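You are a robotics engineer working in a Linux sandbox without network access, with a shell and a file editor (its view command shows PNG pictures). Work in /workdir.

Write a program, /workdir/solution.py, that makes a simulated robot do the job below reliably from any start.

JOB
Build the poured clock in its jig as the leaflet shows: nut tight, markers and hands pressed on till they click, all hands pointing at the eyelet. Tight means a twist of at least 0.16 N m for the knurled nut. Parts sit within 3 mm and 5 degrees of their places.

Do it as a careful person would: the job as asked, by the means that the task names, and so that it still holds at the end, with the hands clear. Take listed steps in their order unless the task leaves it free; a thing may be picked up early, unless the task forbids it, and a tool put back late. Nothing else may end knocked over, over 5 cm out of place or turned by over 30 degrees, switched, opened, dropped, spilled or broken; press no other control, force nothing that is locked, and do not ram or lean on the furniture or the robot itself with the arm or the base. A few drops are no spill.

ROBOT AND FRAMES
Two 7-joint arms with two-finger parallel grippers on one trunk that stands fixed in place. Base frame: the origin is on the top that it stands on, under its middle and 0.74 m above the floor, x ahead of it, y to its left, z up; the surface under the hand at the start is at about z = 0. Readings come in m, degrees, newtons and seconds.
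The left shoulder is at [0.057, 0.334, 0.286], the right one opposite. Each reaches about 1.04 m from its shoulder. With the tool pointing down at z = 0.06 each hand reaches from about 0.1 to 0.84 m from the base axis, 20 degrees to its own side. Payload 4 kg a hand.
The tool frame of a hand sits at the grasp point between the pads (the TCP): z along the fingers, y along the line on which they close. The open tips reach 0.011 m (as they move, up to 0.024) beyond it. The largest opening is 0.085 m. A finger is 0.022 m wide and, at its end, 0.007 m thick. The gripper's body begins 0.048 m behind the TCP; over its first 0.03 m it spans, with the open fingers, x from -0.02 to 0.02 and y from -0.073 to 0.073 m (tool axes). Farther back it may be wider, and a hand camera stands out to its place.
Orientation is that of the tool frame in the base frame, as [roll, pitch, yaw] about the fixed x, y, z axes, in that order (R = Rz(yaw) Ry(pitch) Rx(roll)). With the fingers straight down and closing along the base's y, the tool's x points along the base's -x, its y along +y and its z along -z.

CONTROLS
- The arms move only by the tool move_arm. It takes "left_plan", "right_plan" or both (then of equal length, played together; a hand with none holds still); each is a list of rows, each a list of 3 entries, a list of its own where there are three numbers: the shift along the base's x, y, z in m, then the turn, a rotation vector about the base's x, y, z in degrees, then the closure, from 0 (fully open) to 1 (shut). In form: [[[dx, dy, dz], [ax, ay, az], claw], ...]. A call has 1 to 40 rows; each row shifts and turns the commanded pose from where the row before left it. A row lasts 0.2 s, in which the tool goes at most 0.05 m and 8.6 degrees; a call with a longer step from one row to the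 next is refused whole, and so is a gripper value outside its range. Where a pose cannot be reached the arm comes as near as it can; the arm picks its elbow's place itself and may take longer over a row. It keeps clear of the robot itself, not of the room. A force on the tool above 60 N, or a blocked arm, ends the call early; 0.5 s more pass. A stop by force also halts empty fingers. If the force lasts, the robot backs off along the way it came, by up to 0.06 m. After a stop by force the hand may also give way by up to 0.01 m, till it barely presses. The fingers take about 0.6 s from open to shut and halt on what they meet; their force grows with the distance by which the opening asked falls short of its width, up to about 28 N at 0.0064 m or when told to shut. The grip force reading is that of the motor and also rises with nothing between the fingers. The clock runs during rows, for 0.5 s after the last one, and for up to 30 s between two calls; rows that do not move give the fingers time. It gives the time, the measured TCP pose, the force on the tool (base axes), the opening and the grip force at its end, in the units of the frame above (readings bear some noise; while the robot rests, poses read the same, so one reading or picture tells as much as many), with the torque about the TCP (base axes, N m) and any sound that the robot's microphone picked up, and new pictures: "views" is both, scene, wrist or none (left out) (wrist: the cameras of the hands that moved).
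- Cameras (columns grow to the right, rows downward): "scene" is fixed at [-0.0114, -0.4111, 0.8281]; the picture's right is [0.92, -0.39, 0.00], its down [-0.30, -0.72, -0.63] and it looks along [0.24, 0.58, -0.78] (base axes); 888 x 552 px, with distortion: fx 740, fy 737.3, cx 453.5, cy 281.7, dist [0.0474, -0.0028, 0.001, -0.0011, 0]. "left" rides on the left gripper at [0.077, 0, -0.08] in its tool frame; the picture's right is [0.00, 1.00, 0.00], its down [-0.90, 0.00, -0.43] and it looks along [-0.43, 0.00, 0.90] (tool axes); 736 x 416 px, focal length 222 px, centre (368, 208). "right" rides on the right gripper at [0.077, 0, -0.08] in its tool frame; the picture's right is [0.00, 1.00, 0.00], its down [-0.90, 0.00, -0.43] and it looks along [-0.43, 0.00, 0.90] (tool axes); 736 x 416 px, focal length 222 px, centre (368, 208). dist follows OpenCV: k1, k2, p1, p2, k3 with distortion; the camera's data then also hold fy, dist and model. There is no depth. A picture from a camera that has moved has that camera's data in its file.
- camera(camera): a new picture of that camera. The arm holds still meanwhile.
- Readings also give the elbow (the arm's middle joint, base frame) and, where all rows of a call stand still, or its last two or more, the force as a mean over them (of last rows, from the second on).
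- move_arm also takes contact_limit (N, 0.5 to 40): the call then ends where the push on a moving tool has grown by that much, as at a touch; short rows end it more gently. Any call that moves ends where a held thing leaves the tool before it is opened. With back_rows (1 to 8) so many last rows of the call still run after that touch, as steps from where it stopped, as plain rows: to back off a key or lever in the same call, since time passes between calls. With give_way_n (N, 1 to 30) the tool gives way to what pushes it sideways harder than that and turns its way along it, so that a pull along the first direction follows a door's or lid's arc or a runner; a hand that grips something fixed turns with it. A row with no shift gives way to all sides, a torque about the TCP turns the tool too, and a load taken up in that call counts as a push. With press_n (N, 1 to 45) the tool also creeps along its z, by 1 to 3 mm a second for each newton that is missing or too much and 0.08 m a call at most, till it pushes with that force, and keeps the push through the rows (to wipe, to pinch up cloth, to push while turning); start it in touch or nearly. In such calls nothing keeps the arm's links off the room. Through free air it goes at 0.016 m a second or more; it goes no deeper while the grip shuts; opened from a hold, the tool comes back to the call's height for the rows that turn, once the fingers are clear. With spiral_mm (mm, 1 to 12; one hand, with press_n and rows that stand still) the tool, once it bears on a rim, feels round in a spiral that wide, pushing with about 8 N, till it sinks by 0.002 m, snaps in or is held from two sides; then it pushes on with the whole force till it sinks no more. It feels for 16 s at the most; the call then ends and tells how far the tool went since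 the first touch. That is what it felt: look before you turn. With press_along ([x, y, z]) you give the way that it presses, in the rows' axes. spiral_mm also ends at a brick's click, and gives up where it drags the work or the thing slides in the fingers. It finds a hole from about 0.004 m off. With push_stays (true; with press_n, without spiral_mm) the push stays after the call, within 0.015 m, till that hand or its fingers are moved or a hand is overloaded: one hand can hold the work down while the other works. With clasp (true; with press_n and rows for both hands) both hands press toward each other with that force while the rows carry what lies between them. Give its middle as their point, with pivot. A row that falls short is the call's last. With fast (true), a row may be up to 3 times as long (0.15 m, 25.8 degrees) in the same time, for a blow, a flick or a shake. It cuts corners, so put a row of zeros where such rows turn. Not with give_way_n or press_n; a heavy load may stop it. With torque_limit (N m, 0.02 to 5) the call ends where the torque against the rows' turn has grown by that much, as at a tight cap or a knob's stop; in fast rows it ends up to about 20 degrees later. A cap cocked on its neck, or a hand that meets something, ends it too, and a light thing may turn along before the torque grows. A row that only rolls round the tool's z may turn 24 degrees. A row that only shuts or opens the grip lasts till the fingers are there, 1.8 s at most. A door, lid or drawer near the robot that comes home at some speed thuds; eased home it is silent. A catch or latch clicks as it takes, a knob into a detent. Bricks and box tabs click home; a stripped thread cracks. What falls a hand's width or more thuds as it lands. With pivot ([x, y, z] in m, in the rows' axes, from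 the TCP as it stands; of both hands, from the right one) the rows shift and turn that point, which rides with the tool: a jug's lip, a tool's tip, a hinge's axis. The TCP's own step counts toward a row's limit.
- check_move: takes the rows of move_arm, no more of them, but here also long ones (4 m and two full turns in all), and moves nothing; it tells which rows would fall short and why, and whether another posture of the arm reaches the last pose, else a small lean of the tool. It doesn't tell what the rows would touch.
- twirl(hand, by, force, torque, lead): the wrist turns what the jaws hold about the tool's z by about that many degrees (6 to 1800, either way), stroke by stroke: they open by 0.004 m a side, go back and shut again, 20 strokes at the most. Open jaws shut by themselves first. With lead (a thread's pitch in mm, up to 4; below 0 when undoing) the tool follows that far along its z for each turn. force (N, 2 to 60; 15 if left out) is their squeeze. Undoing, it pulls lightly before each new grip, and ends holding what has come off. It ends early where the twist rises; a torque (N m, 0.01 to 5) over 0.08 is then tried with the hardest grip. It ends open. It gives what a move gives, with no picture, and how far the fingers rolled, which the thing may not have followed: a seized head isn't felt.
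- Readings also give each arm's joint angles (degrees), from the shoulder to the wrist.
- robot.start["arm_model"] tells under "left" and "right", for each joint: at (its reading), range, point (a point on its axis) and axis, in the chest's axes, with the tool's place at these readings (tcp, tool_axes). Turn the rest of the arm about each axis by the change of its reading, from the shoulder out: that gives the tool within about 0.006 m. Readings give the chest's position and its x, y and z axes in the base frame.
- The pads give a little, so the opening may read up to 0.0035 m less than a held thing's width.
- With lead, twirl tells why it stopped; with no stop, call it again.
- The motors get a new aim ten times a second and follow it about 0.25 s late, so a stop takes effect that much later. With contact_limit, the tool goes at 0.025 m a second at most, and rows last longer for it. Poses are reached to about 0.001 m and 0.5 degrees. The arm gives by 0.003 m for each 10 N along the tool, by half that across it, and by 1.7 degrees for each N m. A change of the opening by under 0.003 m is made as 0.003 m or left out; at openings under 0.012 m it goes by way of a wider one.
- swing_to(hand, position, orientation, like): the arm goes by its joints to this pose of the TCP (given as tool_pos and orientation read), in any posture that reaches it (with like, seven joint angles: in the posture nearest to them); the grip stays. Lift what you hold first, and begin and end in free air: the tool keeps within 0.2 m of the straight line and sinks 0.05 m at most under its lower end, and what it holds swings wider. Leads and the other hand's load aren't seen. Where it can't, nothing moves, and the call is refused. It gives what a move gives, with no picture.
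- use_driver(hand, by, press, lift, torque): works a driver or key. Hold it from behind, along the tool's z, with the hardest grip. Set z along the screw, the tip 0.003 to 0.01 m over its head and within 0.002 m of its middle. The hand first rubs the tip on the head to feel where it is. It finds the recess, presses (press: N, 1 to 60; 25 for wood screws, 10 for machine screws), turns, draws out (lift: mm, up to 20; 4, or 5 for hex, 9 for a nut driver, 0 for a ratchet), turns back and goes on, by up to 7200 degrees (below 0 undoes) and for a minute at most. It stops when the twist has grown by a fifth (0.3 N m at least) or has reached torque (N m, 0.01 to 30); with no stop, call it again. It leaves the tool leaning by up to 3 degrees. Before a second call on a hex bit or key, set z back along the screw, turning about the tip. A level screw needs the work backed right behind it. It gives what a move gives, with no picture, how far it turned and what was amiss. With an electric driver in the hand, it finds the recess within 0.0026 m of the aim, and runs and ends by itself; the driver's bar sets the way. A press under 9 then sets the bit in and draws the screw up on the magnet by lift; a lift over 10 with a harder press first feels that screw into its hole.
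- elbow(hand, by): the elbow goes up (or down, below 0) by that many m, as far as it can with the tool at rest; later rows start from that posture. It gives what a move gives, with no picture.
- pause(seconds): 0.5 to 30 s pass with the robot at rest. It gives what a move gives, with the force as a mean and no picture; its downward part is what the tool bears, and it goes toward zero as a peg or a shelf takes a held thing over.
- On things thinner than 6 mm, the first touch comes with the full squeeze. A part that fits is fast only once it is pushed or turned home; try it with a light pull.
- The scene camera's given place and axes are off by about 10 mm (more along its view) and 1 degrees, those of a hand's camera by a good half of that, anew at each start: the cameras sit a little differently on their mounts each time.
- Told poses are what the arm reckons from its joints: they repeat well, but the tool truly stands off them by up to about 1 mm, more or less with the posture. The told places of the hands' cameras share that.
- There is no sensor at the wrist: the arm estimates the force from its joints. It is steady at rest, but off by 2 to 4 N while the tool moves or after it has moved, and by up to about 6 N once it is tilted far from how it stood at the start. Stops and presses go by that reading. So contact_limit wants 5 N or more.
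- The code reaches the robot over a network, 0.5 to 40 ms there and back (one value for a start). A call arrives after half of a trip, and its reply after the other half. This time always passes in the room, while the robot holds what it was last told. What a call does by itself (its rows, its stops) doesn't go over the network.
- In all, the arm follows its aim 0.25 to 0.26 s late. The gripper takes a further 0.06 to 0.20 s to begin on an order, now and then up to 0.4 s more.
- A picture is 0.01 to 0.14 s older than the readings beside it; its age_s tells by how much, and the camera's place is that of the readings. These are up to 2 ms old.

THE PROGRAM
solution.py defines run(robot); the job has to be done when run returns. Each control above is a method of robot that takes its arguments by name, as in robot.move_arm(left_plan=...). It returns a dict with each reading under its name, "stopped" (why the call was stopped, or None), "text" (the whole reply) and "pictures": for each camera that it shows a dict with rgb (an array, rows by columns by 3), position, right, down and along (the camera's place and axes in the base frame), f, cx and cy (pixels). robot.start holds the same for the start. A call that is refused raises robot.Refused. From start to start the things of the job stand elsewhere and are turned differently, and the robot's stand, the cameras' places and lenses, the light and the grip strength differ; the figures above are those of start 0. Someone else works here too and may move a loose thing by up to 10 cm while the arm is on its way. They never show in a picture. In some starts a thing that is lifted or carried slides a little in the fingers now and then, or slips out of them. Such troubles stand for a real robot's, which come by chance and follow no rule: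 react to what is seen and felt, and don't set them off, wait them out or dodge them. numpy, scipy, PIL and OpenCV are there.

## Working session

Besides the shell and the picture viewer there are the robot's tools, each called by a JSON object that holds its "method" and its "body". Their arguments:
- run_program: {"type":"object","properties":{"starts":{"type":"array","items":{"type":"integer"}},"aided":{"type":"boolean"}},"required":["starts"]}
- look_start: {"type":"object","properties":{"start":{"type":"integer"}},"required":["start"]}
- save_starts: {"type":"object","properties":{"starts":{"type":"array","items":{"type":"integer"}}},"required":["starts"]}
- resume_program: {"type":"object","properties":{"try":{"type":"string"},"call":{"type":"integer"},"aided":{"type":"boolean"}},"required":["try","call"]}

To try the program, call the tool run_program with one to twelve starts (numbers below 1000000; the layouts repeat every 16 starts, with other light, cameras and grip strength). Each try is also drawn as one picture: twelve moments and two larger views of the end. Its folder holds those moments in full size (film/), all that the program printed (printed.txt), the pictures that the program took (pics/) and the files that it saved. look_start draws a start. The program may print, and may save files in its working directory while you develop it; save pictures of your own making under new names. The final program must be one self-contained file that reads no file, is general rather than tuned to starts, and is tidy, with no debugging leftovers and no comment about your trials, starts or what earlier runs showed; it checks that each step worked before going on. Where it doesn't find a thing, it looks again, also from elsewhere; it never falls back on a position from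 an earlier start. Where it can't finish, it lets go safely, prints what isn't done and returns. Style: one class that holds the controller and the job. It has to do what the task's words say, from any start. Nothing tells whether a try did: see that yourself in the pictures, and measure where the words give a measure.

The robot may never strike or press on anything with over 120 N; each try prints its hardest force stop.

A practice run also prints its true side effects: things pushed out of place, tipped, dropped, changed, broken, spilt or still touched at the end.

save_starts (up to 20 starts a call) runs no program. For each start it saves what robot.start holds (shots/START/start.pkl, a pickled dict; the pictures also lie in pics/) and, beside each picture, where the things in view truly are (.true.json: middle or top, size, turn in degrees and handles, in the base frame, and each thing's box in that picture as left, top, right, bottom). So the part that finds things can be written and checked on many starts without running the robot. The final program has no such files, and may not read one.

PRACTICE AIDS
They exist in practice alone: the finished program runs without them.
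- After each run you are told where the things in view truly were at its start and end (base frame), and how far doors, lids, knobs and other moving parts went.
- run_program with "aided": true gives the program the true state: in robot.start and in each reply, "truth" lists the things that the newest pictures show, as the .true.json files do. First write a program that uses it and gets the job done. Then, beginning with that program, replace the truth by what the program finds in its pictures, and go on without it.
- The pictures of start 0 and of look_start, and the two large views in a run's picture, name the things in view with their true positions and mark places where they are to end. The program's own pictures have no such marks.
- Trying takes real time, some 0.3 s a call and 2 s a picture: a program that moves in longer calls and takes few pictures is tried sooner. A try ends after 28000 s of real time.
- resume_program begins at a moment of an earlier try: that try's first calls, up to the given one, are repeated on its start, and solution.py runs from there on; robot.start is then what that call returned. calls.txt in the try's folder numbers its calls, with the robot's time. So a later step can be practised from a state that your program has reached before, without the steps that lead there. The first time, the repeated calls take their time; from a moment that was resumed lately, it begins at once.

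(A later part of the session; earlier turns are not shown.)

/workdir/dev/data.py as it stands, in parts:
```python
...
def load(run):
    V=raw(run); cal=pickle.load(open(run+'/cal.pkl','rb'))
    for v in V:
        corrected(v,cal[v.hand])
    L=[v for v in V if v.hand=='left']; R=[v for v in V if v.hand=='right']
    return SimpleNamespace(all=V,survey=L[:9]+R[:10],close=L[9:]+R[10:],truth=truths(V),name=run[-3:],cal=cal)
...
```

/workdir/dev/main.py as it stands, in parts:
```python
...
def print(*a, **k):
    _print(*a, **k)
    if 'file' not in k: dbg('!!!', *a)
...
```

```bash
cd /workdir && sed -n 331,700p src/f_robot.py
```

```text
        tool, load = self.pose(hand), self.load[hand]
        slides = np.arange(-8, 8.1, 0.5)
        turns = np.arange(-12, 13, 2) if load.part.kind == "hand" else [0]
        _, pose = max((best_shift([view], load.part, turned(tool @ load.grip, turn), np.outer(slides, tool[:3, 0]),
                                  1.2 * np.minimum(slides ** 2, 9)) for turn in turns), key=lambda item: item[0])
        return refine([view], load.part, pose, (0.7, 0.1, 0.01, 0.01, 0.01, 3), tool[:3, :3])

    # ------------------------------------------------------------ handling

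    def grasps(self, thing, ahead=False):
        """Every way for either hand to take a thing; ways that went wrong before cost more."""
        room, slack = self.room(thing, ahead), 20 if thing.part is MOVEMENT else 8

        def bad_luck(pose):
            return sum(4 * np.exp(-apart(backed(failed, -24)[:3, 3], backed(pose, -24)[:3, 3]) / 10)
                       * (failed[:3, 1] @ pose[:3, 1]) ** 8 for failed in self.failed)

        return [self.option(hand, pose, 60, max(width, thing.part.width) + slack, room, cost + bad_luck(pose), use=use,
                            width=width) for use, cost, pose, width in grips_for(thing, self.rack_heading) for hand in HANDS]

    def pick(self, thing):
        """Takes hold of a thing after a close look at it, and lifts it; returns the grasp."""
        doubted = None
        for _ in range(4):
            grasp = self.go_over_best(self.grasps(thing))
            seen = self.confirm(thing, self.look(grasp.hand))
            if seen or doubted and apart(place_of(doubted), place_of(thing)) < 4:
                break
            self.forget(thing)
            doubted, thing = thing, self.seek(thing.part, place_of(thing))
        else:
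            raise RuntimeError(f"a {thing.part.name} is not where it was seen")
        hand, part, seen = grasp.hand, thing.part, seen or thing
        goal = seen.pose @ np.linalg.inv(thing.pose) @ grasp.pose
        thing.pose = seen.pose
        self.failed.append(goal)
        self.move(hand, backed(goal, 22))
        if not self.move(hand, goal, 4, contact_limit=6):
            if np.linalg.norm(self.pose(hand)[:3, 3] - goal[:3, 3]) > 2.5:
                raise RuntimeError(f"the fingers met something beside the {part.name}")
            self.move(hand, backed(self.aim[hand], 0.6))
        grip = np.linalg.inv(self.pose(hand)) @ seen.pose
        grip[1, 3] -= apply(grip, UP * 7.5 if part.kind == "marker" else np.zeros(3))[1]
        self.set_grip(hand, part.width - 4 if part is RUBBER else 0)
        if abs(self.width(hand) - grasp.width) > 2.5:
            self.set_grip(hand, grasp.opening)
            raise RuntimeError(f"the fingers missed the {part.name}")
        self.failed.pop()
        self.forget(thing)
        self.load[hand] = SimpleNamespace(part=part, grip=grip, width=self.width(hand), rest=on_the_table(thing))
        self.back_off(hand)
        return grasp

    def release(self, hand):
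        """Lets go and backs off; returns the part where it was left."""
        load = self.load[hand]
        left = SimpleNamespace(part=load.part, pose=self.pose(hand) @ load.grip, views=[])
        self.load[hand] = None
        self.set_grip(hand, load.width + 9)
        self.back_off(hand)
        return left

    def set_down(self, hand):
        """Puts the load on a free spot of the table that is easy to reach; returns it as a loose thing."""
        load, room = self.load[hand], self.room(ahead=True)
        free = ndimage.distance_transform_edt(room[..., 0] < 5) * BENCH_CELL
        needed = 20 + max(np.linalg.norm(body.corners, axis=1).max() for body in load.part.solids)

        def bother(spot):
            return (sum(max(0, abs(apart(spot, self.arms[arm].shoulder) - 470) - 160) for arm in (hand, "right")) / 15
                    + apart(spot, self.aim[hand][:3, 3]) / 200 - min(look_up(free, spot), needed + 25) / 12)

        spots = grid_over((120, -500), (self.leaflet - 70, 400), 20).reshape(-1, 3)
        spots = sorted(spots[look_up(free, spots) > needed], key=bother)[:8]
        rests = [frame(spot, rot("z", turn)) @ load.rest for spot in spots for turn in range(0, 360, 30)]
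        choice = self.go_over_best([self.option(hand, rest @ np.linalg.inv(load.grip), 40, load.width + 9, room,
                                                bother(rest[:3, 3]), rest=rest) for rest in rests])
        self.move(hand, shifted(choice.pose, 8 * UP))
        self.move(hand, shifted(choice.pose, -3 * UP), 2, contact_limit=5)
        thing = self.release(hand)
        thing.pose = choice.rest
        self.loose.append(thing)
        return thing

    def hand_over(self, giver):
        """The other hand takes the marker, held by its peg, by the head; returns that hand."""
        taker, load = OTHER[giver], self.load[giver]
        heading, meeting = -90 * SIDE[taker], np.array([400, self.clock[1, 3] + 140, 200])
        taking = frame(meeting, tool_axes(heading, 90) @ rot("z", 180)) @ frame(UP * -fingertip(load.part.width))
        grip = frame(UP * (fingertip(load.part.width) + load.part.tips), rot("x", 180))
        givings = [taking @ grip @ frame(np.zeros(3), rot("z", turn)) @ np.linalg.inv(load.grip)
                   for turn in range(0, 360, 2)]
        giving = max(givings, key=lambda pose: pose[2, 0] - pose[2, 2])
        self.go_over_best([self.option(giver, giving, 0, 0)])
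        self.go_over_best([self.option(taker, taking, 50, 34)], alone=False)
        taking = self.pose(giver) @ np.linalg.inv(giving) @ taking
        self.move(taker, backed(taking, 15))
        if not self.move(taker, taking, 3, contact_limit=6):
            self.move(taker, backed(self.aim[taker], 2))
        self.set_grip(taker, 0)
        if abs(self.width(taker) - load.part.width) > 2.5:
            self.set_grip(taker, 34)
            raise RuntimeError(f"the {taker} hand missed the {load.part.name}")
        self.load[taker] = SimpleNamespace(part=load.part, grip=grip, width=self.width(taker), rest=np.eye(4))
        self.release(giver)
        return taker

    def fetch(self, part):
        """Returns the hand that holds such a part, gripped fit for mounting."""
        for _ in range(5):
            things = [thing for thing in self.loose if thing.part is part] or [self.seek(part)]
            grasp = self.pick(min(things, key=lambda thing: apart(place_of(thing), self.clock[:3, 3])))
            if grasp.use != "move":
                return self.hand_over(grasp.hand) if grasp.use == "pass" else grasp.hand
            self.set_down(grasp.hand)
        raise RuntimeError(f"no good grip on a {part.name}")

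    def free_hands(self):
        """Backs both hands off, sets down what they hold and notes what they lost."""
        for hand in HANDS:
            if self.load[hand] and not self.holds(hand):
                self.lost.append((self.load[hand].part, self.pose(hand)[:3, 3]))
                self.load[hand] = None
            if not self.load[hand] and self.opening[hand] < self.width(hand) - 1:
                self.set_grip(hand, self.width(hand) + 8)
            self.aim[hand] = self.pose(hand)
            if not self.parked(hand):
                self.back_off(hand, 50)
        for hand in HANDS:
            if self.load[hand]:
                self.set_down(hand)

    def attempt(self, step, *arguments):
        """Does a step; after a mishap it frees the hands, finds what was lost and begins the step again."""
        for tries in range(TRIES):
            try:
                if tries:
                    self.free_hands()
                while self.lost:
                    self.seek(*self.lost[0])
                    self.lost.pop(0)
                return step(*arguments)
            except self.mishaps as mishap:
                if tries == TRIES - 1:
                    raise
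                print(f"Trying again: {mishap}.")

    # ------------------------------------------------------------ the job

    def line_up(self, hand, place, turns, above):
        """Carries the load over its seat and lines it up from one look at both; returns the tool's pose there."""
        load = self.load[hand]
        seats = [self.clock @ frame(place + UP * load.part.seat, rot("z", turn)) for turn in turns]
        room = self.room()
        choice = self.go_over_best([self.option(hand, seat @ np.linalg.inv(load.grip), above - load.part.seat,
                                                load.width + 9, room, seat=seat) for seat in seats])
        view = self.look(hand)
        held, anchor = self.load_seen(hand, view), refine([view], self.anchor.part, self.anchor.pose)
        load.grip = np.linalg.inv(self.pose(hand)) @ held.pose
        return anchor.pose @ np.linalg.inv(self.anchor.pose) @ choice.seat @ np.linalg.inv(load.grip)

    def slip_on(self, hand, goal, first, slack):
        """Lowers the load from the first height to within slack of the goal, trying round about where it catches."""
        self.move(hand, backed(goal, first), 15)
        self.clicked = False
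        for offset in [np.zeros(2), *circle(0.9, count=6), *circle(1.8, count=8)]:
            trial = shifted(goal, np.r_[offset, 0])
            if offset.any():
                self.move(hand, at_height(self.aim[hand], self.aim[hand][2, 3] + 1.5))
                self.move(hand, at_height(trial, self.aim[hand][2, 3]))
            short = self.feel_down(hand, trial)
            if not self.holds(hand):
                break
            if short < slack:
                return trial
        raise RuntimeError(f"the {self.load[hand].part.name} does not go on")

    def check_seated(self, hand, left):
        """Looks at a part that was just let go; it counts as built if it lies at its seat."""
        seen = identify([self.look(hand)], left.part, [at_height(left.pose, left.part.landing)], 2.5)
        if seen.quality < SURE or apart(place_of(seen), self.clock[:3, 3]) > 4:
            self.loose.append(left)
            raise RuntimeError(f"the {left.part.name} does not sit right")
        self.built.append(seen)

    def clear_round_jig(self):
        """Moves away the markers that would be hard to take once the face is in the jig."""
        def hindered(thing):
            now, then = (min(grasp.cost for grasp in self.grasps(thing, ahead)) for ahead in (False, True))
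            return then > max(4, now + 1)

        for marker in [thing for thing in self.loose if thing.part.kind == "marker" and hindered(thing)]:
            self.set_down(self.pick(marker).hand)

    def mount_movement(self):
        hand = self.fetch(MOVEMENT)
        self.slip_on(hand, self.line_up(hand, np.zeros(3), range(0, 360, 90), 70), 10, 2.5)
        self.check_seated(hand, self.release(hand))

    def mount_washer(self, part):
        hand = self.fetch(part)
        self.slip_on(hand, self.line_up(hand, np.zeros(3), range(0, 360, 30), 95), 86 - part.seat, part.landing - part.seat + 3 - min(0, part.tips))
        self.check_seated(hand, self.release(hand))

    def carry_face(self, hold, poses, **options):
        return self.follow({hand: [pose @ hold[hand] for pose in poses] for hand in HANDS}, **options)

    def reach_round_face(self, face, seat):
        """Brings both hands over the face's rim in a way that also lets them set it on its seat."""
        room, ways = self.room(face), []
        for angle in range(0, 360, 10):
            for flips in ((0, 0), (180, 180), (180, 0)):
                options = [self.option(hand, pose @ hold, 60, CRADLE_OPENING, room) for pose in (face.pose, seat)
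                           for hand, hold in cradle(angle, flips, -4).items()]
                across = abs(wrap(bearing(options[0].pose[:3, 3] - options[1].pose[:3, 3]) - 90)) / 60
                ways.append((sum(option.cost for option in options) + across ** 2, angle, flips, options[:2]))
        above = [at_height(pose, 100) for pose in (face.pose, seat)]
        carry = [face.pose, *between(*above, 30), seat]
        for cost, angle, flips, options in sorted(ways, key=lambda way: way[0])[:12]:
            if cost == np.inf:
                break
            with suppress(RuntimeError):
                self.go_over_best(options[:1])
                self.go_over_best(options[1:], alone=False)
                if self.reachable({hand: [pose @ hold for pose in carry]
                                   for hand, hold in cradle(angle, flips, 0).items()}):
                    return angle, flips
        raise RuntimeError("the face is out of reach")

    def mount_face(self):
        face = next((thing for thing in self.loose if thing.part is FACE), None) or self.seek(FACE)
        seat = at_height(self.clock, FACE.seat)
        way = self.reach_round_face(face, seat)
        seen = identify([self.look(hand) for hand in HANDS], FACE, [face.pose])
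        if seen.quality < SURE:
            self.forget(face)
            self.seek(FACE, place_of(face))
            raise RuntimeError("the face was not where it had been")
        loose, tight = cradle(*way, -4), cradle(*way, 6)
        self.carry_face(loose, between(at_height(seen.pose, seen.pose[2, 3] + 60), seen.pose, 12))
        for squeeze in (0, 2, 4, 6):
            self.carry_face(cradle(*way, squeeze), [seen.pose])
        lifted, over = at_height(seen.pose, 100), at_height(seat, 100)
        self.carry_face(tight, between(seen.pose, lifted, 7) + between(lifted, over, 18, least=8)
                        + between(over, at_height(over, 88), 6))
        over = at_height(over, 88)
        self.forget(face)
        if apart(*(self.pose(hand)[:3, 3] for hand in HANDS)) < apart(*(hold[:3, 3] for hold in tight.values())) + 5:
            self.seek(FACE, seat[:3, 3])
            raise RuntimeError("the face left the hands")
        held = refine([self.look(hand) for hand in HANDS], FACE, over, (3, 3, 2, 1.5, 1.5, 5), wide=(8, 5))
        correction = np.linalg.inv(held.pose if held.quality > SURE else over) @ over
        correction = frame(correction[:3, 3], rot("z", bearing(correction[:3, 0])))
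        self.carry_face(tight, [pose @ correction for pose in [over] * 2 + between(over, at_height(seat, 52), 4)])
        self.carry_face(tight, [pose @ correction for pose in between(at_height(seat, 52), at_height(seat, 43), 2)],
                        contact_limit=6)
        self.carry_face(loose, [seat @ correction] * 2 + between(seat, at_height(seat, 110), 15))
        placed = identify([self.look(hand) for hand in HANDS], FACE, [seat], loose=(3, 3, 3, 2, 2, 5))
        if placed.quality < SURE or abs(placed.pose[2, 3] - FACE.seat) > 2 or placed.pose[2, 2] < np.cos(np.radians(2)):
            self.loose.append(placed)
            raise RuntimeError("the face does not sit right")
        self.anchor = refine(placed.views, FACE, seat)
        self.clock = at_height(self.anchor.pose, 0)
        self.built.append(self.anchor)

    def roll(self, hand, angle, step, **options):
        """Turns the tool about its own axis, clockwise if above 0; tells how far it turned and if it got to the end."""
        start, count = self.aim[hand], int(np.ceil(max(1, abs(angle) / step)))
        done = self.follow({hand: [turned(start, -angle * n / count) for n in range(1, count + 1)]}, **options)
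        return wrap(heading_of(start) - heading_of(self.pose(hand)) - angle / 2) + angle / 2, done

    def tighten_nut(self):
        """Screws the nut down, stroke by stroke, till two strokes in a row meet the torque; then feels its height."""
        seat = self.clock[:3, 3] + NUT.seat * UP
        easiest = {hand: bearing(self.arms[hand].shoulder - seat) for hand in HANDS}
        choice = self.go_over_best([self.option(hand, grip_pose(seat + 2 * UP, easiest[hand] + STROKE / 2, NUT.width), 45,
                                                NUT.width + 9) for hand in HANDS])
        hand, grip = choice.hand, choice.pose
        self.move(hand, grip, 6, contact_limit=8)
        total, stops = 0.0, 0
        while stops < 2:
            self.set_grip(hand, 0)
            if abs(self.width(hand) - NUT.width) > 2.5 or total > 11 * 360:
                raise RuntimeError("the nut does not get tight")
            if total < 360:
                self.move(hand, backed(self.aim[hand], -1))
            went, free = self.roll(hand, STROKE, 12 if total < 7 * 360 else 24, torque_limit=NUT_TORQUE)
            total, stops = total + max(went, 20), 0 if free else stops + 1
            self.set_grip(hand, NUT.width + 9)
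            self.move(hand, frame(grip[:3, 3], self.aim[hand][:3, :3]))
            self.roll(hand, 30 * round(wrap(heading_of(self.aim[hand]) - heading_of(grip)) / 30), 24)
        top = grip_pose(seat + NUT.top * UP, heading_of(self.aim[hand]), 15)
        self.move(hand, backed(top, 9))
        self.set_grip(hand, 15)
        high = self.feel_down(hand, top)
        self.back_off(hand)
        if high > 2.5:
            raise RuntimeError("the nut binds before it is down")
        self.built[-1].pose = frame(seat)

    def press_home(self, hand, goal):
        """Pushes the load on, harder each time, till it clicks."""
        for force in (18, 23, 28):
            self.move(hand, backed(goal, -force / STIFFNESS), 1.5)
            if self.clicked:
                break
        self.move(hand, self.pose(hand), 3)
        if not self.clicked:
            raise RuntimeError(f"the {self.load[hand].part.name} does not click")

    def mount_marker(self, hour):
        hand = self.fetch(SMALL if hour % 3 else LARGE)
        goal = self.line_up(hand, HOURS[hour], range(0, 360, 20), 72)
        self.press_home(hand, self.slip_on(hand, goal, 8, 3.8))
        self.built.append(self.release(hand))

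    def mount_hand(self, part):
        hand = self.fetch(part)
        goal = self.line_up(hand, np.zeros(3), [0], 95)
        self.press_home(hand, self.slip_on(hand, goal, 86 - part.seat, 3.5))
        self.built.append(self.release(hand))

    def steps(self):
        return ([("finding the kit", self.take_bearings), ("clearing round the jig", self.clear_round_jig),
                 ("movement", self.mount_movement), ("rubber washer", self.mount_washer, RUBBER),
                 ("face", self.mount_face), ("steel washer", self.mount_washer, STEEL),
                 ("nut", self.mount_washer, NUT), ("tightening the nut", self.tighten_nut)]
                + [(f"marker {hour or 12}", self.mount_marker, hour)
                   for hour in sorted(range(12), key=lambda hour: hour % 3 > 0)]
                + [(part.name, self.mount_hand, part) for part in (HOUR_HAND, MINUTE_HAND, SECOND_HAND)])

    def run(self):
        steps = self.steps()
        try:
            while steps:
                self.attempt(*steps[0][1:])
                steps.pop(0)
            print("The clock is built.")
        except self.mishaps as mishap:
            print(f"Gave up: {mishap}. Not done: {', '.join(step[0] for step in steps)}.")
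            with suppress(*self.mishaps):
                self.free_hands()
        for hand in HANDS:
            with suppress(*self.mishaps):
                self.park(hand)
```

```bash
cd /workdir && cat dev/main.py dev/harness.py dev/ed.py lg.py; ls runs | tail -30; du -sh runs; df -h /workdir; free -m
```

```text
def _wrap(name, after):
    f = getattr(ClockBuilder, name)
    def g(self, *a, **k):
        r = f(self, *a, **k)
        try: after(self, r, *a, **k)
        except Exception: dbg('WRAPERR', _tb.format_exc()[-300:])
        return r
    setattr(ClockBuilder, name, g)
def _desc(t):
    return '%s %s ax%s yaw%.1f q%.2f' % (t.part.name, place_of(t), np.round(t.pose[:3, 2], 1), bearing(t.pose[:3, 0]), getattr(t, 'quality', 0))
def _true(self, t):
    T = [u for u in self.robot.truth or [] if t.part.name.split()[0] in u['name']]
    if not T: return ''
    u = min(T, key=lambda u: apart(np.array(u['centre']) * 1000, place_of(t)))
    return 'TRUE %s tilt%s yaw%s' % (np.array(u['centre']) * 1000, u['tilt'], u['yaw'])
_wrap('take_stock', lambda s, r, v: [dbg('  * jig', _desc(s.jig), 'leaflet %.0f' % s.leaflet, {h: (c.offset, c.mount[:3, 3]) for h, c in s.cameras.items()})] + [dbg('  * stock', _desc(t)) for t in s.loose])
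_wrap('confirm', lambda s, r, t, v: dbg('  * confirm', _desc(t), '->', r and (place_of(r) - place_of(t), round(r.quality, 2)), _true(s, t)))
_wrap('load_seen', lambda s, r, h, v: dbg('  * held', r.part.name, 'd', (np.linalg.inv(s.pose(h)) @ r.pose)[:3, 3] - s.load[h].grip[:3, 3], 'dyaw %.1f q%.2f' % (wrap(bearing(r.pose[:3, 0]) - bearing((s.pose(h) @ s.load[h].grip)[:3, 0])), r.quality), 'at', apply(r.pose, UP * r.part.top / 2), _true(s, r)))
_wrap('feel_down', lambda s, r, h, g, *a: dbg('  * short %.1f' % r, a, s.clicked))
_wrap('go_over_best', lambda s, r, o, **k: dbg('  * over', r.hand, getattr(r, 'use', ''), r.pose[:3, 3], 'h%.0f lean%.0f cost%.1f' % (heading_of(r.pose), np.degrees(np.arccos(-r.pose[2, 2] * 0.999999)), r.cost)))
_wrap('seek', lambda s, r, *a: dbg('  * seek', _desc(r), _true(s, r)))
_wrap('check_seated', lambda s, r, *a: dbg('  * seated', _desc(s.built[-1]), _true(s, s.built[-1])))
_wrap('line_up', lambda s, r, *a: dbg('  * lineup shift', (r[:3, 3] - s.aim[a[0]][:3, 3])[:2], 'meas-aim', s.pose(a[0])[:3, 3] - s.aim[a[0]][:3, 3]))
_wrap('gauge_height', lambda s, r, h, *a: dbg('  * gauge', h, s.cameras[h].offset, s.cameras[h].mount[:3, 3]))
_wrap('pick', lambda s, r, t: dbg('  * picked', t.part.name, r.use, 'w%.1f force %.1f' % (s.width(r.hand), s.state[r.hand + '_gripper_force'])))
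_lu = {}
_wrap('line_up', lambda s, r, *a: _lu.update(goal=r))
_wrap('press_home', lambda s, r, h, g: dbg('  * home', h, s.load[h].part.name, 'tool-goal(tool axes)', (np.linalg.inv(_lu['goal']) @ s.pose(h))[:3, 3], 'base', s.pose(h)[:3, 3] - _lu['goal'][:3, 3]))
_ident = identify
def identify(views, part, *a, **k):
    r = _ident(views, part, *a, **k)
    if part.kind in ('face', 'jig') and r.quality > 0.25: dbg('  * ident', _desc(r), 'tilt %.1f' % np.degrees(np.arccos(min(1, r.pose[2, 2]))))
    return r
_refine = refine
def refine(views, part, pose, *a, **k):
    r = _refine(views, part, pose, *a, **k)
    if k.get('wide'): dbg('  * wide', _desc(r), 'moved', r.pose[:3, 3] - pose[:3, 3])
    return r
_print = print
def print(*a, **k):
    _print(*a, **k)
    if 'file' not in k: dbg('!!!', *a)
def dev_main(robot):
    import os
    if os.path.exists('/workdir/dev/resume.txt'):
        src, n = open('/workdir/dev/resume.txt').read().split()
        d = _pk.load(open('/workdir/runs/%s/state%s.pkl' % (src, n), 'rb'))
        parts = {(p.name, len(p.solids)): p for p in globals().values() if isinstance(p, SimpleNamespace) and hasattr(p, 'solids')}
        b = ClockBuilder.__new__(ClockBuilder); b.__dict__.update(d); b.robot = robot; b.mishaps = (RuntimeError, ValueError, robot.Refused)
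        for t in b.loose + b.built + [b.jig, b.anchor]: t.part = parts[t.part.name, len(t.part.solids)]
        first = int(n)
    else:
        b = ClockBuilder(robot); first = 0
    steps = b.steps()[first:]
    last = int(os.environ.get('LAST', open('/workdir/dev/last.txt').read() if os.path.exists('/workdir/dev/last.txt') else 99))
    def marked(i, name, f):
        def g(*a):
            if g.fresh:
                g.fresh = False
                dbg('==== step %d %s after call %d t=%.0f' % (i, name, robot.n, robot.st.get('time', 0)))
                if i:
                    for t in b.loose + b.built + [b.jig, b.anchor]:
                        for v in getattr(t, 'views', []): v.maps = {}
                    if i in (1, 2, 3, 4, 5, 6, 7, 8, 12, 20): _pk.dump({k: v for k, v in b.__dict__.items() if k not in ('robot', 'steps', 'mishaps')}, open('state%d.pkl' % i, 'wb'))
            return f(*a)
        g.fresh = True
        return g
    b.steps = lambda: [(s[0], marked(i + first, s[0], s[1]), *s[2:]) for i, s in enumerate(steps) if i + first <= last]
    b.run()
    _pk.dump(b.cameras, open('cal.pkl', 'wb'))


# ======== DEV HARNESS
import pickle as _pk, time as _tm, traceback as _tb
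np.set_printoptions(precision=1, suppress=True, linewidth=200)
_F = open('dbg.txt', 'w')
def dbg(*a): print(*a, file=_F, flush=True)
class Spy:
    def __init__(s, robot):
        s.r = robot; s.start = robot.start; s.Refused = robot.Refused; s.n = 0; s.st = robot.start; s.pics = []; s.truth = robot.start.get('truth'); s.t0 = _tm.time()
    def __getattr__(s, name):
        def call(**kw):
            s.n += 1
            try: r = getattr(s.r, name)(**kw)
            except s.Refused as e:
                dbg('#%d' % s.n, name, 'REFUSED', str(e)[:200]); raise
            if 'time' in r: s.st = r
            if r.get('truth'): s.truth = r['truth']
            if name == 'camera':
                h = kw['camera']; p = {k: v for k, v in r['pictures'][h].items() if k != 'rgb'}
                p.update(n=s.n, hand=h, truth=r.get('truth'), st={k: v for k, v in s.st.items() if k not in ('pictures', 'text', 'truth', 'arm_model')})
                s.pics.append(p); dbg('#%d cam %s' % (s.n, h[0]))
            elif name == 'check_move':
                if 'every row' not in r['text']: dbg('#%d check' % s.n, r['text'][:230].replace('\n', ' | '))
            else:
                hs = [h for h in HANDS if h + '_plan' in kw or kw.get('hand') == h]
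                ex = [l[:110] for l in r['text'].split('\n') if not l.startswith(('time', 'left', 'right', 'chest'))]
                opt = {k: v for k, v in kw.items() if not k.endswith('_plan') and k not in ('hand', 'position', 'orientation', 'like')}
                dbg('#%d t%.0f' % (s.n, r['time']), name[:5], *['%s %s %s w%.1f F%s q%s' % (h[0], np.array(r[h + '_tool_pos']) * 1000, np.round(r[h + '_orientation']).astype(int), r[h + '_grip_width'] * 1000, np.array(r[h + '_ft_force']), np.round(r[h + '_joint angles']).astype(int)) for h in hs], opt or '', ex or '')
            return r
        return call
    def save(s):
        _pk.dump(s.pics, open('log.pkl', 'wb')); dbg('REAL %.0f s, cpu %.0f s, %d pics' % (_tm.time() - s.t0, _tm.process_time(), len(s.pics)))
def run(robot):
    spy = Spy(robot)
    try: dev_main(spy)
    except Exception:
        dbg(_tb.format_exc()); print(_tb.format_exc()[-600:])
    spy.save()
A,B,C,D,E,F=['/workdir/src/'+n for n in ('a_head.py','b_camera.py','c_shapes.py','d_find.py','e_grasps.py','f_robot.py')]
def sub(p, old, new):
    s=open(p).read(); assert s.count(old)==1, (p, old[:60], s.count(old)); open(p,'w').write(s.replace(old,new))
def cut(p, a, b, new):
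    """replace from marker a up to (not including) marker b; b None = end"""
    s=open(p).read(); assert s.count(a)==1,(a,s.count(a)); i=s.index(a); j=len(s) if b is None else s.index(b,i+1); open(p,'w').write(s[:i]+new+s[j:])
#!/usr/bin/env python
"""lg.py RUN FROM TO [-q]: log lines between call numbers; lg.py RUN : steps and mishaps"""
import sys,re,glob
r=sys.argv[1]; d=glob.glob('/workdir/runs/%s*'%r.replace('_','_start') if 'start' not in r else '/workdir/runs/'+r)
d=sorted(d,key=len)[0]
L=open(d+'/dbg.txt').read().split('\n'); n=0
a,b=(int(sys.argv[2]),int(sys.argv[3])) if len(sys.argv)>3 else (None,None)
for l in L:
    m=re.match(r'#(\d+)',l)
    if m: n=int(m.group(1))
    if a is None:
        if l.startswith('!!!') or l.startswith(('REAL','Trace')) or 'Error' in l: print(n,l[:130])
        elif l.startswith('===='): print(l[10:].replace('after call','@'),end=' | ')
    elif a<=n<=b:
        if '-q' not in sys.argv: l=re.sub(r' q\[[^]]*\]','',l)
        if '-s' in sys.argv and m: continue
        l=re.sub(r'stopped in row (\d+) \((\w)\w+ hand\): ',r'STOP\1\2 ',l).replace('the force on the tool changed by as much as','F').replace('np.float64','').replace('move_ ','').replace("'contact_limit'",'cl')
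        print(re.sub(r' +',' ',l)[:190])
019_start127
020_start0
020_start7
021_start0
021_start7
022_start0
022_start7
023_start7
024_start0
024_start1
024_start2
024_start3
024_start4
025_start0
025_start1
025_start2
025_start3
025_start4
026_start2
027_start1
028_start18
028_start19
028_start20
028_start21
028_start22
028_start24
028_start25
028_start26
028_start27
028_start28
5.7G	runs
Filesystem      Size  Used Avail Use% Mounted on
/dev/vda        252G  7.2G   74G   9% /
               total        used        free      shared  buff/cache   available
Mem:            3984         337        3607          13         268        3647
Swap:              0           0           0
```

```bash
cd /workdir && cat inv.sh && cat dev/data.py | head -60 && grep -h "left the fingers" runs/02[4-8]*/dbg.txt | sort | uniq -c; grep -l "left the fingers" runs/02[4-8]*/dbg.txt; python - <<'E'
import glob,json
for s in range(16):
    f=glob.glob('/workdir/shots/%d/**/*scene*.true.json'%s,recursive=True)
    if not f: print(s,'none'); continue
    T=json.load(open(f[0])); T=T if isinstance(T,list) else T.get('things',T)
    print(s,[(t['name'],[round(1000*x) for x in t['centre'][:2]],t.get('yaw')) for t in T if t['name'].startswith(('jig','clock face','face'))or 'face' in t['name'] or 'jig' in t['name']])
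E
```

```text
(python dev/t_inv.py runs/024_start? runs/022_start7 runs/019_start12[03] > /tmp/a.txt &  python dev/t_inv.py runs/019_start11[4589] runs/019_start117 runs/019_start12[167] > /tmp/b.txt; wait); cat /tmp/a.txt /tmp/b.txt
import pickle,glob,os,sys,time
for f in sorted(glob.glob('/workdir/src/*.py')): exec(compile(open(f).read(),f,'exec'))
np.set_printoptions(precision=2,suppress=True,linewidth=170)
RUNS=sorted(glob.glob('/workdir/runs/019_*'))
def raw(run):
    V=[]
    files=sorted([f for f in glob.glob(run+'/pics/*.png') if not os.path.basename(f).startswith('000')],key=lambda f:int(os.path.basename(f).split('_')[0]))
    P=pickle.load(open(run+'/log.pkl','rb')); files=files[-len(P):]
    for p,f in zip(P,files):
        p['rgb']=cv2.imread(f)[:,:,::-1]
        h=p['hand']; st=p['st']; v=view_from(p,SimpleNamespace(mount=np.eye(4),offset=np.zeros(3),grey=np.full(3,128.)),frame(np.array(st[h+'_tool_pos'])*1000,Rotation.from_euler('xyz',st[h+'_orientation'],degrees=True).as_matrix()),st[h+'_grip_width']*1000); v.hand=p['hand']; v.truth=p['truth']; v.st=p['st']; v.n=p['n']; V.append(v)
    return V
def truths(V):
    T=[]
    for v in V:
        for t in v.truth or []:
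            c=np.array(t['centre'])*1000
            if not any(u['name']==t['name'] and np.linalg.norm(u['c']-c)<4 for u in T): T.append(dict(t,c=c))
    return T
def tile(ims,cols,out='/workdir/v/a.png'):
    ims=[np.clip(i,0,255).astype(np.uint8) for i in ims]
    ims=[np.dstack([i]*3) if i.ndim==2 else i[:,:,::-1] for i in ims]
    while len(ims)%cols: ims.append(0*ims[0])
    cv2.imwrite(out,np.vstack([np.hstack(ims[i:i+cols]) for i in range(0,len(ims),cols)]))
def load(run):
    V=raw(run); cal=pickle.load(open(run+'/cal.pkl','rb'))
    for v in V:
        corrected(v,cal[v.hand])
    L=[v for v in V if v.hand=='left']; R=[v for v in V if v.hand=='right']
    return SimpleNamespace(all=V,survey=L[:9]+R[:10],close=L[9:]+R[10:],truth=truths(V),name=run[-3:],cal=cal)
def crop(v,p,half=30,z=3):
    c=project(v,p); M=np.array([[z,0,half*z-c[0]*z],[0,z,half*z-c[1]*z]],float)
    return cv2.warpAffine(v.rgb,M,(2*half*z,2*half*z),flags=cv2.INTER_CUBIC),M
def tcp(v): return np.array(v.st[v.hand+'_tool_pos'])*1000
if os.path.exists('/workdir/v/a.png'): os.remove('/workdir/v/a.png')

def draw(v,f,half=30,z=3,col=(255,0,255)):
    im,M=crop(v,f.place+UP*f.part.top/2,half,z); im=np.clip(im,0,255).astype(np.uint8)
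    for u in projected_edges(v,f.part,f.pose)[1]@M[:,:2].T+M[:,2]: cv2.circle(im,tuple(np.round(u*16).astype(int)),12,col,-1,cv2.LINE_AA,4)
    return im
      1 !!! Gave up: the large marker left the fingers. Not done: marker 3, marker 6, marker 9, marker 1, marker 2, marker 4, marker 5, marker 7, marker 8, marker 10, marker 11, hour hand, minute hand, second hand.
      1 !!! Trying again: the large marker left the fingers.
      3 !!! Trying again: the small marker left the fingers.
runs/024_start0/dbg.txt
runs/025_start0/dbg.txt
runs/025_start2/dbg.txt
0 [('poured clock face', [260, 285], -99.0)]
1 [('poured clock face', [244, 195], -71.0)]
2 [('poured clock face', [278, 180], -108.0)]
3 [('poured clock face', [232, 176], -63.0)]
4 [('poured clock face', [330, 231], -84.0)]
5 [('poured clock face', [197, 152], -65.0)]
6 [('poured clock face', [241, 31], -54.0)]
7 [('poured clock face', [245, 224], -86.0)]
8 [('poured clock face', [301, 261], -119.0)]
9 [('poured clock face', [256, 246], -121.0)]
10 [('poured clock face', [265, 149], -81.0)]
11 [('poured clock face', [219, 140], -67.0)]
12 [('poured clock face', [308, 140], -79.0)]
13 [('poured clock face', [260, 214], -67.0)]
14 [('poured clock face', [185, 143], -115.0)]
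15 [('poured clock face', [256, 310], -80.0)]
```

```bash
cd /workdir && for r in 18 22 24 26 27; do echo "== $r"; ./lg.py 028_$r | cut -c1-900; done
```

```text
== 18
0 finding the kit @ 0 t=0 | 1 clearing round the jig @ 96 t=117 | 2 movement @ 109 t=168 | 3 rubber washer @ 127 t=192 | 157 !!! Trying again: the rubber washer does not sit right.
232 !!! Trying again: a rubber washer was not found.
294 !!! Trying again: a rubber washer was not found.
356 !!! Trying again: a rubber washer was not found.
418 !!! Trying again: a rubber washer was not found.
480 !!! Trying again: a rubber washer was not found.
542 !!! Trying again: a rubber washer was not found.
604 !!! Gave up: a rubber washer was not found. Not done: rubber washer, face, steel washer, nut, tightening the nut, marker 12, marke
607 REAL 1487 s, cpu 142 s, 177 pics
== 22
0 finding the kit @ 0 t=0 | 1 clearing round the jig @ 95 t=128 | 2 movement @ 95 t=128 | 3 rubber washer @ 125 t=168 | 4 face @ 142 t=195 | 5 steel washer @ 164 t=227 | 6 nut @ 181 t=254 | 7 tightening the nut @ 196 t=275 | 8 marker 12 @ 292 t=460 | 9 marker 3 @ 313 t=491 | 10 marker 6 @ 331 t=518 | 366 !!! Trying again: a place is out of reach.
395 !!! Trying again: a place is out of reach.
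424 !!! Trying again: a place is out of reach.
453 !!! Trying again: a place is out of reach.
467 !!! Trying again: a place is out of reach.
496 !!! Trying again: a place is out of reach.
525 !!! Trying again: a place is out of reach.
539 !!! Gave up: a place is out of reach. Not done: marker 6, marker 9, marker 1, marker 2, marker 4, marker 5, marker 7, marker 8, ma
548 REAL 1628 s, cpu 161 s, 93 pics
== 24
0 finding the kit @ 0 t=0 | 1 clearing round the jig @ 96 t=125 | 2 movement @ 96 t=125 | 3 rubber washer @ 111 t=145 | 4 face @ 126 t=166 | 5 steel washer @ 148 t=201 | 6 nut @ 175 t=241 | 7 tightening the nut @ 190 t=263 | 8 marker 12 @ 290 t=449 | 9 marker 3 @ 332 t=520 | 10 marker 6 @ 351 t=551 | 11 marker 9 @ 367 t=575 | 399 !!! Trying again: a place is out of reach.
433 !!! Trying again: a place is out of reach.
466 !!! Trying again: a place is out of reach.
499 !!! Trying again: a place is out of reach.
532 !!! Trying again: a place is out of reach.
565 !!! Trying again: a place is out of reach.
598 !!! Trying again: a place is out of reach.
631 !!! Gave up: a place is out of reach. Not done: marker 9, marker 1, marker 2, marker 4, marker 5, marker 7, marker 8, marker 10, m
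634 REAL 1557 s, cpu 112 s, 56 pics
== 26
0 finding the kit @ 0 t=0 | 1 clearing round the jig @ 99 t=119 | 2 movement @ 112 t=172 | 3 rubber washer @ 127 t=226 | 4 face @ 142 t=248 | 5 steel washer @ 162 t=276 | 6 nut @ 179 t=303 | 7 tightening the nut @ 209 t=346 | 228 !!! Trying again: the nut binds before it is down.
8 marker 12 @ 319 t=540 | 326 !!! Trying again: the fingers missed the large marker.
9 marker 3 @ 369 t=614 | 10 marker 6 @ 385 t=634 | 11 marker 9 @ 401 t=656 | 421 !!! Trying again: the large marker does not click.
459 !!! Trying again: the large marker does not click.
12 marker 1 @ 497 t=804 | 13 marker 2 @ 513 t=825 | 14 marker 4 @ 529 t=846 | 15 marker 5 @ 545 t=866 | 16 marker 7 @ 561 t=886 | 17 marker 8 @ 577 t=907 | 18 marker 10 @ 595 t=933 | 19 marker 11 @ 628 t=982 | 20 hour hand @ 668 t=1054 | 684 !!! Trying again: the hour hand does not click.
21 minute hand @ 707 t=1113 | 22 second hand @ 728 t=1140 | 744 !!! The clock is built.
746 REAL 2167 s, cpu 130 s, 105 pics
== 27
0 finding the kit @ 0 t=0 | 1 clearing round the jig @ 96 t=116 | 2 movement @ 109 t=137 | 3 rubber washer @ 124 t=159 | 4 face @ 139 t=180 | 5 steel washer @ 159 t=209 | 6 nut @ 176 t=234 | 7 tightening the nut @ 208 t=282 | 8 marker 12 @ 303 t=462 | 9 marker 3 @ 319 t=484 | 10 marker 6 @ 335 t=509 | 11 marker 9 @ 353 t=538 | 370 !!! Trying again: the fingers missed the large marker.
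403 !!! Trying again: a place is out of reach.
436 !!! Trying again: a place is out of reach.
469 !!! Trying again: a place is out of reach.
502 !!! Trying again: a place is out of reach.
535 !!! Trying again: a place is out of reach.
568 !!! Trying again: a place is out of reach.
601 !!! Gave up: a place is out of reach. Not done: marker 9, marker 1, marker 2, marker 4, marker 5, marker 7, marker 8, marker 10, m
604 REAL 1692 s, cpu 106 s, 58 pics
```

```bash
cd /workdir && ./lg.py 028_26 401 497 -s; echo; ./lg.py 028_26 412 421; echo; ./lg.py 028_26 450 459; echo; ./lg.py 028_26 668 707
```

```text
==== step 11 marker 9 after call 401 t=656
 * over left mount [ 85. -207.8 31.7] h-150 lean0 cost0.2
 * confirm large marker [ 85. -207.8 10. ] ax[-0. 0. 1.] yaw-0.1 q0.63 -> (array([ 0.2, -0.1, -0. ]), (0.54)) TRUE [ 84. -208. 8.] tilt0 yaw-130.0
 * picked large marker mount w16.0 force 21.6
 * over left [314.4 23.6 79. ] h-149 lean0 cost0.0
 * held large marker d [ 0.4 0. -0. ] dyaw -0.0 q0.54 at [314.2 24.5 79.5] TRUE [313. 25. 79.] tilt0 yaw-129.0
 * lineup shift [-0.4 -0.8] meas-aim [-0.6 0.3 -0. ]
 * short 1.3 () False
!!! Trying again: the large marker does not click.
 * over left [419.4 139.7 31. ] h-150 lean0 cost-3.5
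 * over left mount [420. 140. 31.7] h-150 lean0 cost0.1
 * confirm large marker [420. 140. 10.] ax[-0. 0. 1.] yaw-0.0 q0.00 -> None TRUE [419. 140. 8.] tilt0 yaw-132.0
 * over left [420. 140. 140.] h32 lean0 cost0.7
 * over left [420. 140. 140.] h-248 lean0 cost0.3
 * over left [420. 140. 140.] h-168 lean0 cost0.1
 * over left [420. 140. 140.] h-88 lean0 cost0.3
 * seek large marker [418.9 139.7 10. ] ax[-0. -0. 1.] yaw0.1 q0.66 TRUE [419. 140. 8.] tilt0 yaw-132.0
 * over left mount [418.9 139.7 31.7] h-105 lean0 cost0.2
 * confirm large marker [418.9 139.7 10. ] ax[-0. -0. 1.] yaw0.1 q0.66 -> (array([ 1.3, 0.2, -0. ]), (0.69)) TRUE [419. 140. 8.] tilt0 yaw-132.0
 * picked large marker mount w16.0 force 22.9
 * over left [315. 24.2 79.4] h-124 lean0 cost0.1
 * held large marker d [ 0.4 0. -0. ] dyaw -0.0 q0.51 at [314.7 24.4 79.1] TRUE [314. 24. 79.] tilt2 yaw-151.0
 * lineup shift [-1.4 -0.7] meas-aim [-0.2 0.2 -0.2]
 * short 0.9 () False
!!! Trying again: the large marker does not click.
 * over left [420.1 140.1 31.4] h-135 lean0 cost-3.5
 * over left mount [420. 140. 31.7] h-135 lean0 cost0.1
 * confirm large marker [420. 140. 10.] ax[-0. -0. 1.] yaw-29.7 q0.00 -> None TRUE [420. 140. 8.] tilt0 yaw-165.0
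 * over left [420. 140. 140.] h32 lean0 cost0.6
 * over left [420. 140. 140.] h-248 lean0 cost0.4
 * over left [420. 140. 140.] h-168 lean0 cost0.1
 * over left [420. 140. 140.] h-88 lean0 cost0.2
 * seek large marker [419.4 139.4 10. ] ax[-0. 0. 1.] yaw-0.1 q0.70 TRUE [420. 140. 8.] tilt0 yaw-165.0
 * over left mount [419.4 139.4 31.7] h-105 lean0 cost0.2
 * confirm large marker [419.4 139.4 10. ] ax[-0. 0. 1.] yaw-0.1 q0.70 -> (array([ 1.1, 1.3, -0. ]), (0.56)) TRUE [420. 140. 8.] tilt0 yaw-165.0
 * picked large marker mount w15.7 force 23.3
 * over left [314.9 24.1 79.6] h-124 lean0 cost0.1
 * held large marker d [-0.7 0. -0. ] dyaw -0.0 q0.44 at [313.4 23.4 78.3] TRUE [313. 23. 79.] tilt0 yaw176.0
 * lineup shift [0. 0.1] meas-aim [-0.6 0.1 -0.7]
 * short 1.0 () False
 * home left large marker tool-goal(tool axes) [0.1 0.6 2.6] base [ 0.5 -0.2 -2.6]
==== step 12 marker 1 after call 497 t=804

#412 t665 l [ 84.4 -206.7 91.4] [180 0 30] w16.0 F[ 1.5 0. -1.7] 
 * picked large marker mount w16.0 force 21.6
#414 t669 l [313.3 25.3 102.9] [180 0 31] w16.0 F[ 0.9 -0.7 -0.8] 
 * over left [314.4 23.6 79. ] h-149 lean0 cost0.0
#415 cam l
 * held large marker d [ 0.4 0. -0. ] dyaw -0.0 q0.54 at [314.2 24.5 79.5] TRUE [313. 25. 79.] tilt0 yaw-129.0
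 * lineup shift [-0.4 -0.8] meas-aim [-0.6 0.3 -0. ]
#416 t671 l [313.2 24.8 86.5] [180 0 31] w16.0 F[-0.1 -0.6 -0.1] 
#417 t672 l [313.6 24.4 80.2] [180 0 31] w16.0 F[ 2. -0.9 0.8] {cl: 6.0} ['STOP4l F was asked; the commanded pose now li']
 * short 1.3 () False
#418 t674 l [314.1 23.8 77. ] [180 0 31] w16.0 F[ 1.4 1. 15.6] 
#419 t675 l [314.1 23.7 77. ] [180 0 31] w16.0 F[ 0.6 2.4 21.2] 
#420 t676 l [314.1 23.7 76.9] [180 0 31] w16.0 F[ 0.2 3.3 25.8] 
#421 t678 l [314.1 23.7 77.3] [180 0 31] w16.0 F[ 2. -1.3 1.1] 
!!! Trying again: the large marker does not click.

#450 t731 l [420.1 141.4 91.1] [180 0 75] w16.0 F[ 1.2 -1.5 -1.3] 
 * picked large marker mount w16.0 force 22.9
#452 t734 l [314.6 25.8 102.9] [180 0 56] w16.0 F[-0.1 -0.1 -0.2] 
 * over left [315. 24.2 79.4] h-124 lean0 cost0.1
#453 cam l
 * held large marker d [ 0.4 0. -0. ] dyaw -0.0 q0.51 at [314.7 24.4 79.1] TRUE [314. 24. 79.] tilt2 yaw-151.0
 * lineup shift [-1.4 -0.7] meas-aim [-0.2 0.2 -0.2]
#454 t735 l [312.8 24.6 87. ] [180 0 56] w16.0 F[ 1.4 -0.8 0.9] 
#455 t737 l [313.9 25.3 80.2] [180 0 56] w16.0 F[0.5 0.6 1.6] {cl: 6.0} ['STOP4l F was asked; the commanded pose now li']
 * short 0.9 () False
#456 t739 l [313.7 24.4 77. ] [180 0 56] w16.0 F[ 0.2 2.3 14.7] 
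#457 t740 l [313.7 24.4 77. ] [180 0 56] w16.0 F[-0.3 3.8 20.7] 
#458 t741 l [313.7 24.4 77. ] [180 0 56] w16.0 F[-0.6 4.9 25.6] 
#459 t743 l [313.8 24.3 77.3] [-180 0 56] w16.0 F[0.3 1.8 3.2] 
!!! Trying again: the large marker does not click.

#668 t1054 l [378.5 -11.2 139.2] [-180 0 -99] w21.2 F[ 0.3 -0.8 -1. ] 
==== step 20 hour hand after call 668 t=1054
#670 t1062 l [441.3 71.4 98.9] [-180 0 -2] w24.5 F[ 1.4 -0.7 0.1] 
 * over left mount [439.9 69.5 38.7] h-182 lean0 cost0.3
#671 cam l
 * confirm hour hand [439.9 69.5 14. ] ax[0. 0. 1.] yaw-1.5 q0.60 -> (array([0.9, 0.6, 0. ]), (0.75)) TRUE [379. -13. 55.] tilt0 yaw-45.0
#672 t1064 l [440.5 71.4 61. ] [-180 0 -2] w24.5 F[ 1.8 -0.1 -0.6] 
#673 t1066 l [440.9 71.6 39. ] [-180 0 -2] w24.5 F[ 0.3 -1.2 -0.3] {cl: 6} 
#674 t1067 l [441. 71.7 39.1] [-180 0 -2] w16.4 F[ 0.2 -1.3 -0.3] 
#675 t1068 l [440.7 72. 99.7] [180 0 -2] w16.4 F[ 1. -0.2 -0.7] 
 * picked hour hand mount w16.4 force 22.9
#677 t1071 l [315.9 -48.9 120.4] [180 0 1] w16.4 F[ 1.7 -1.6 -0.2] 
 * over left [316.1 -50.3 90.1] h-179 lean0 cost0.2
#678 cam l
 * held hour hand d [ 0.7 -0. -0. ] dyaw 0.0 q0.57 at [316.3 -50.1 98.3] TRUE [389. -50. 55.] tilt0 yaw-109.0
 * lineup shift [-1. -0.9] meas-aim [0. 0.2 0.2]
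#679 t1072 l [315.1 -49.7 110.5] [-180 0 1] w16.4 F[ 3.6 -1. -0.1] 
#680 t1075 l [315.4 -49.6 90.6] [-180 0 1] w16.4 F[1.4 0.6 1. ] {cl: 6.0} ['STOP10l F was asked; the commanded pose now l']
 * short 0.6 () False
#681 t1077 l [315.4 -50.2 88.8] [-180 0 1] w16.4 F[ 2. 4.8 15.9] 
#682 t1078 l [315.6 -49.8 86.5] [-180 0 1] w16.4 F[ 0.1 5.7 16.8] 
#683 t1079 l [315.6 -49.8 86.5] [-180 0 1] w16.4 F[ 1.4 5.6 21.1] 
#684 t1081 l [315.4 -50.2 86.8] [-180 -1 1] w16.4 F[1.8 1.6 1.1] 
!!! Trying again: the hour hand does not click.
#685 t1082 l [314.6 -50.8 137.2] [180 0 1] w16.4 F[ 1.9 -0.7 -1.1] 
#687 t1086 l [419.3 180.6 64.3] [-180 0 -1] w16.4 F[ 0.6 0.3 -1.4] 
 * over left [419.7 180. 25.1] h-182 lean0 cost-6.1
#688 t1087 l [420. 180.4 31.9] [180 0 -2] w16.4 F[ 2.6 -0.5 0.8] 
#689 t1089 l [419.8 180.7 24.3] [180 0 -2] w16.4 F[ 1.6 -0.1 0.2] {cl: 5} ['STOP6l F was asked; the commanded pose now li']
#690 t1090 l [419.8 180.8 24.2] [180 0 -2] w25.6 F[ 1.8 0.3 -0.3] 
#691 t1092 l [419.3 180.8 84.7] [180 0 -2] w25.6 F[ 1.2 -0.7 -1.3] 
#693 t1093 l [419.2 180.7 84.2] [-180 0 -2] w25.6 F[ 1.9 -0.4 -1. ] 
 * over left mount [420. 180. 24.7] h-182 lean0 cost0.3
#694 cam l
 * confirm hour hand [420. 180. 0.] ax[0. 0. 1.] yaw-1.9 q0.00 -> (array([ 0.4, -0.1, 0. ]), (0.74)) TRUE [351. 14. 55.] tilt0 yaw30.0
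#695 t1095 l [420.3 180.8 46.4] [-180 0 -2] w25.6 F[ 0.4 -0.2 -0.1] 
#696 t1097 l [420.6 180.7 23.8] [-180 0 -2] w25.6 F[0.6 0. 1. ] {cl: 6} 
#697 t1098 l [420.6 180.7 24.2] [-180 0 -2] w16.4 F[ 0.4 -0.7 1.4] 
#698 t1099 l [420.6 181.7 84.5] [-180 0 -2] w16.4 F[ 1.7 -0.1 -1.1] 
 * picked hour hand mount w16.4 force 23.1
#700 t1103 l [316.7 -49.4 119.1] [-180 0 1] w16.4 F[ 0.9 -1.6 0.3] 
 * over left [316.2 -50.4 88.9] h-179 lean0 cost0.2
#701 cam l
 * held hour hand d [ 0.2 -0. 0. ] dyaw 0.5 q0.58 at [316.6 -50.4 98.2] TRUE [388. -50. 55.] tilt0 yaw-108.0
 * lineup shift [-1.1 -0.6] meas-aim [ 0.4 -0. 0.2]
#702 t1104 l [314.9 -49.6 109.6] [-180 0 0] w16.4 F[ 0.7 -1. 0.4] 
#703 t1107 l [315.8 -50. 89.6] [-180 0 0] w16.4 F[ 2.9 -1. 1.9] {cl: 6.0} ['STOP10l F was asked; the commanded pose now l']
 * short 0.8 () False
#704 t1109 l [315.8 -50. 87.3] [180 0 0] w16.4 F[ 4.8 2.2 14.8] ['heard: snap']
#705 t1110 l [315.8 -50. 87.3] [180 0 0] w16.4 F[ 4.5 -0.3 0.6] 
 * home left hour hand tool-goal(tool axes) [ 0.6 -0. 1.5] base [ 0.6 0. -1.5]
#706 t1112 l [315.8 -49.9 87.2] [180 0 0] w25.6 F[ 3.9 -0.7 -0.6] 
#707 t1113 l [314.7 -49.2 148. ] [179 0 0] w25.6 F[ 1.3 -0.5 -1.8] 
==== step 21 minute hand after call 707 t=1113
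```

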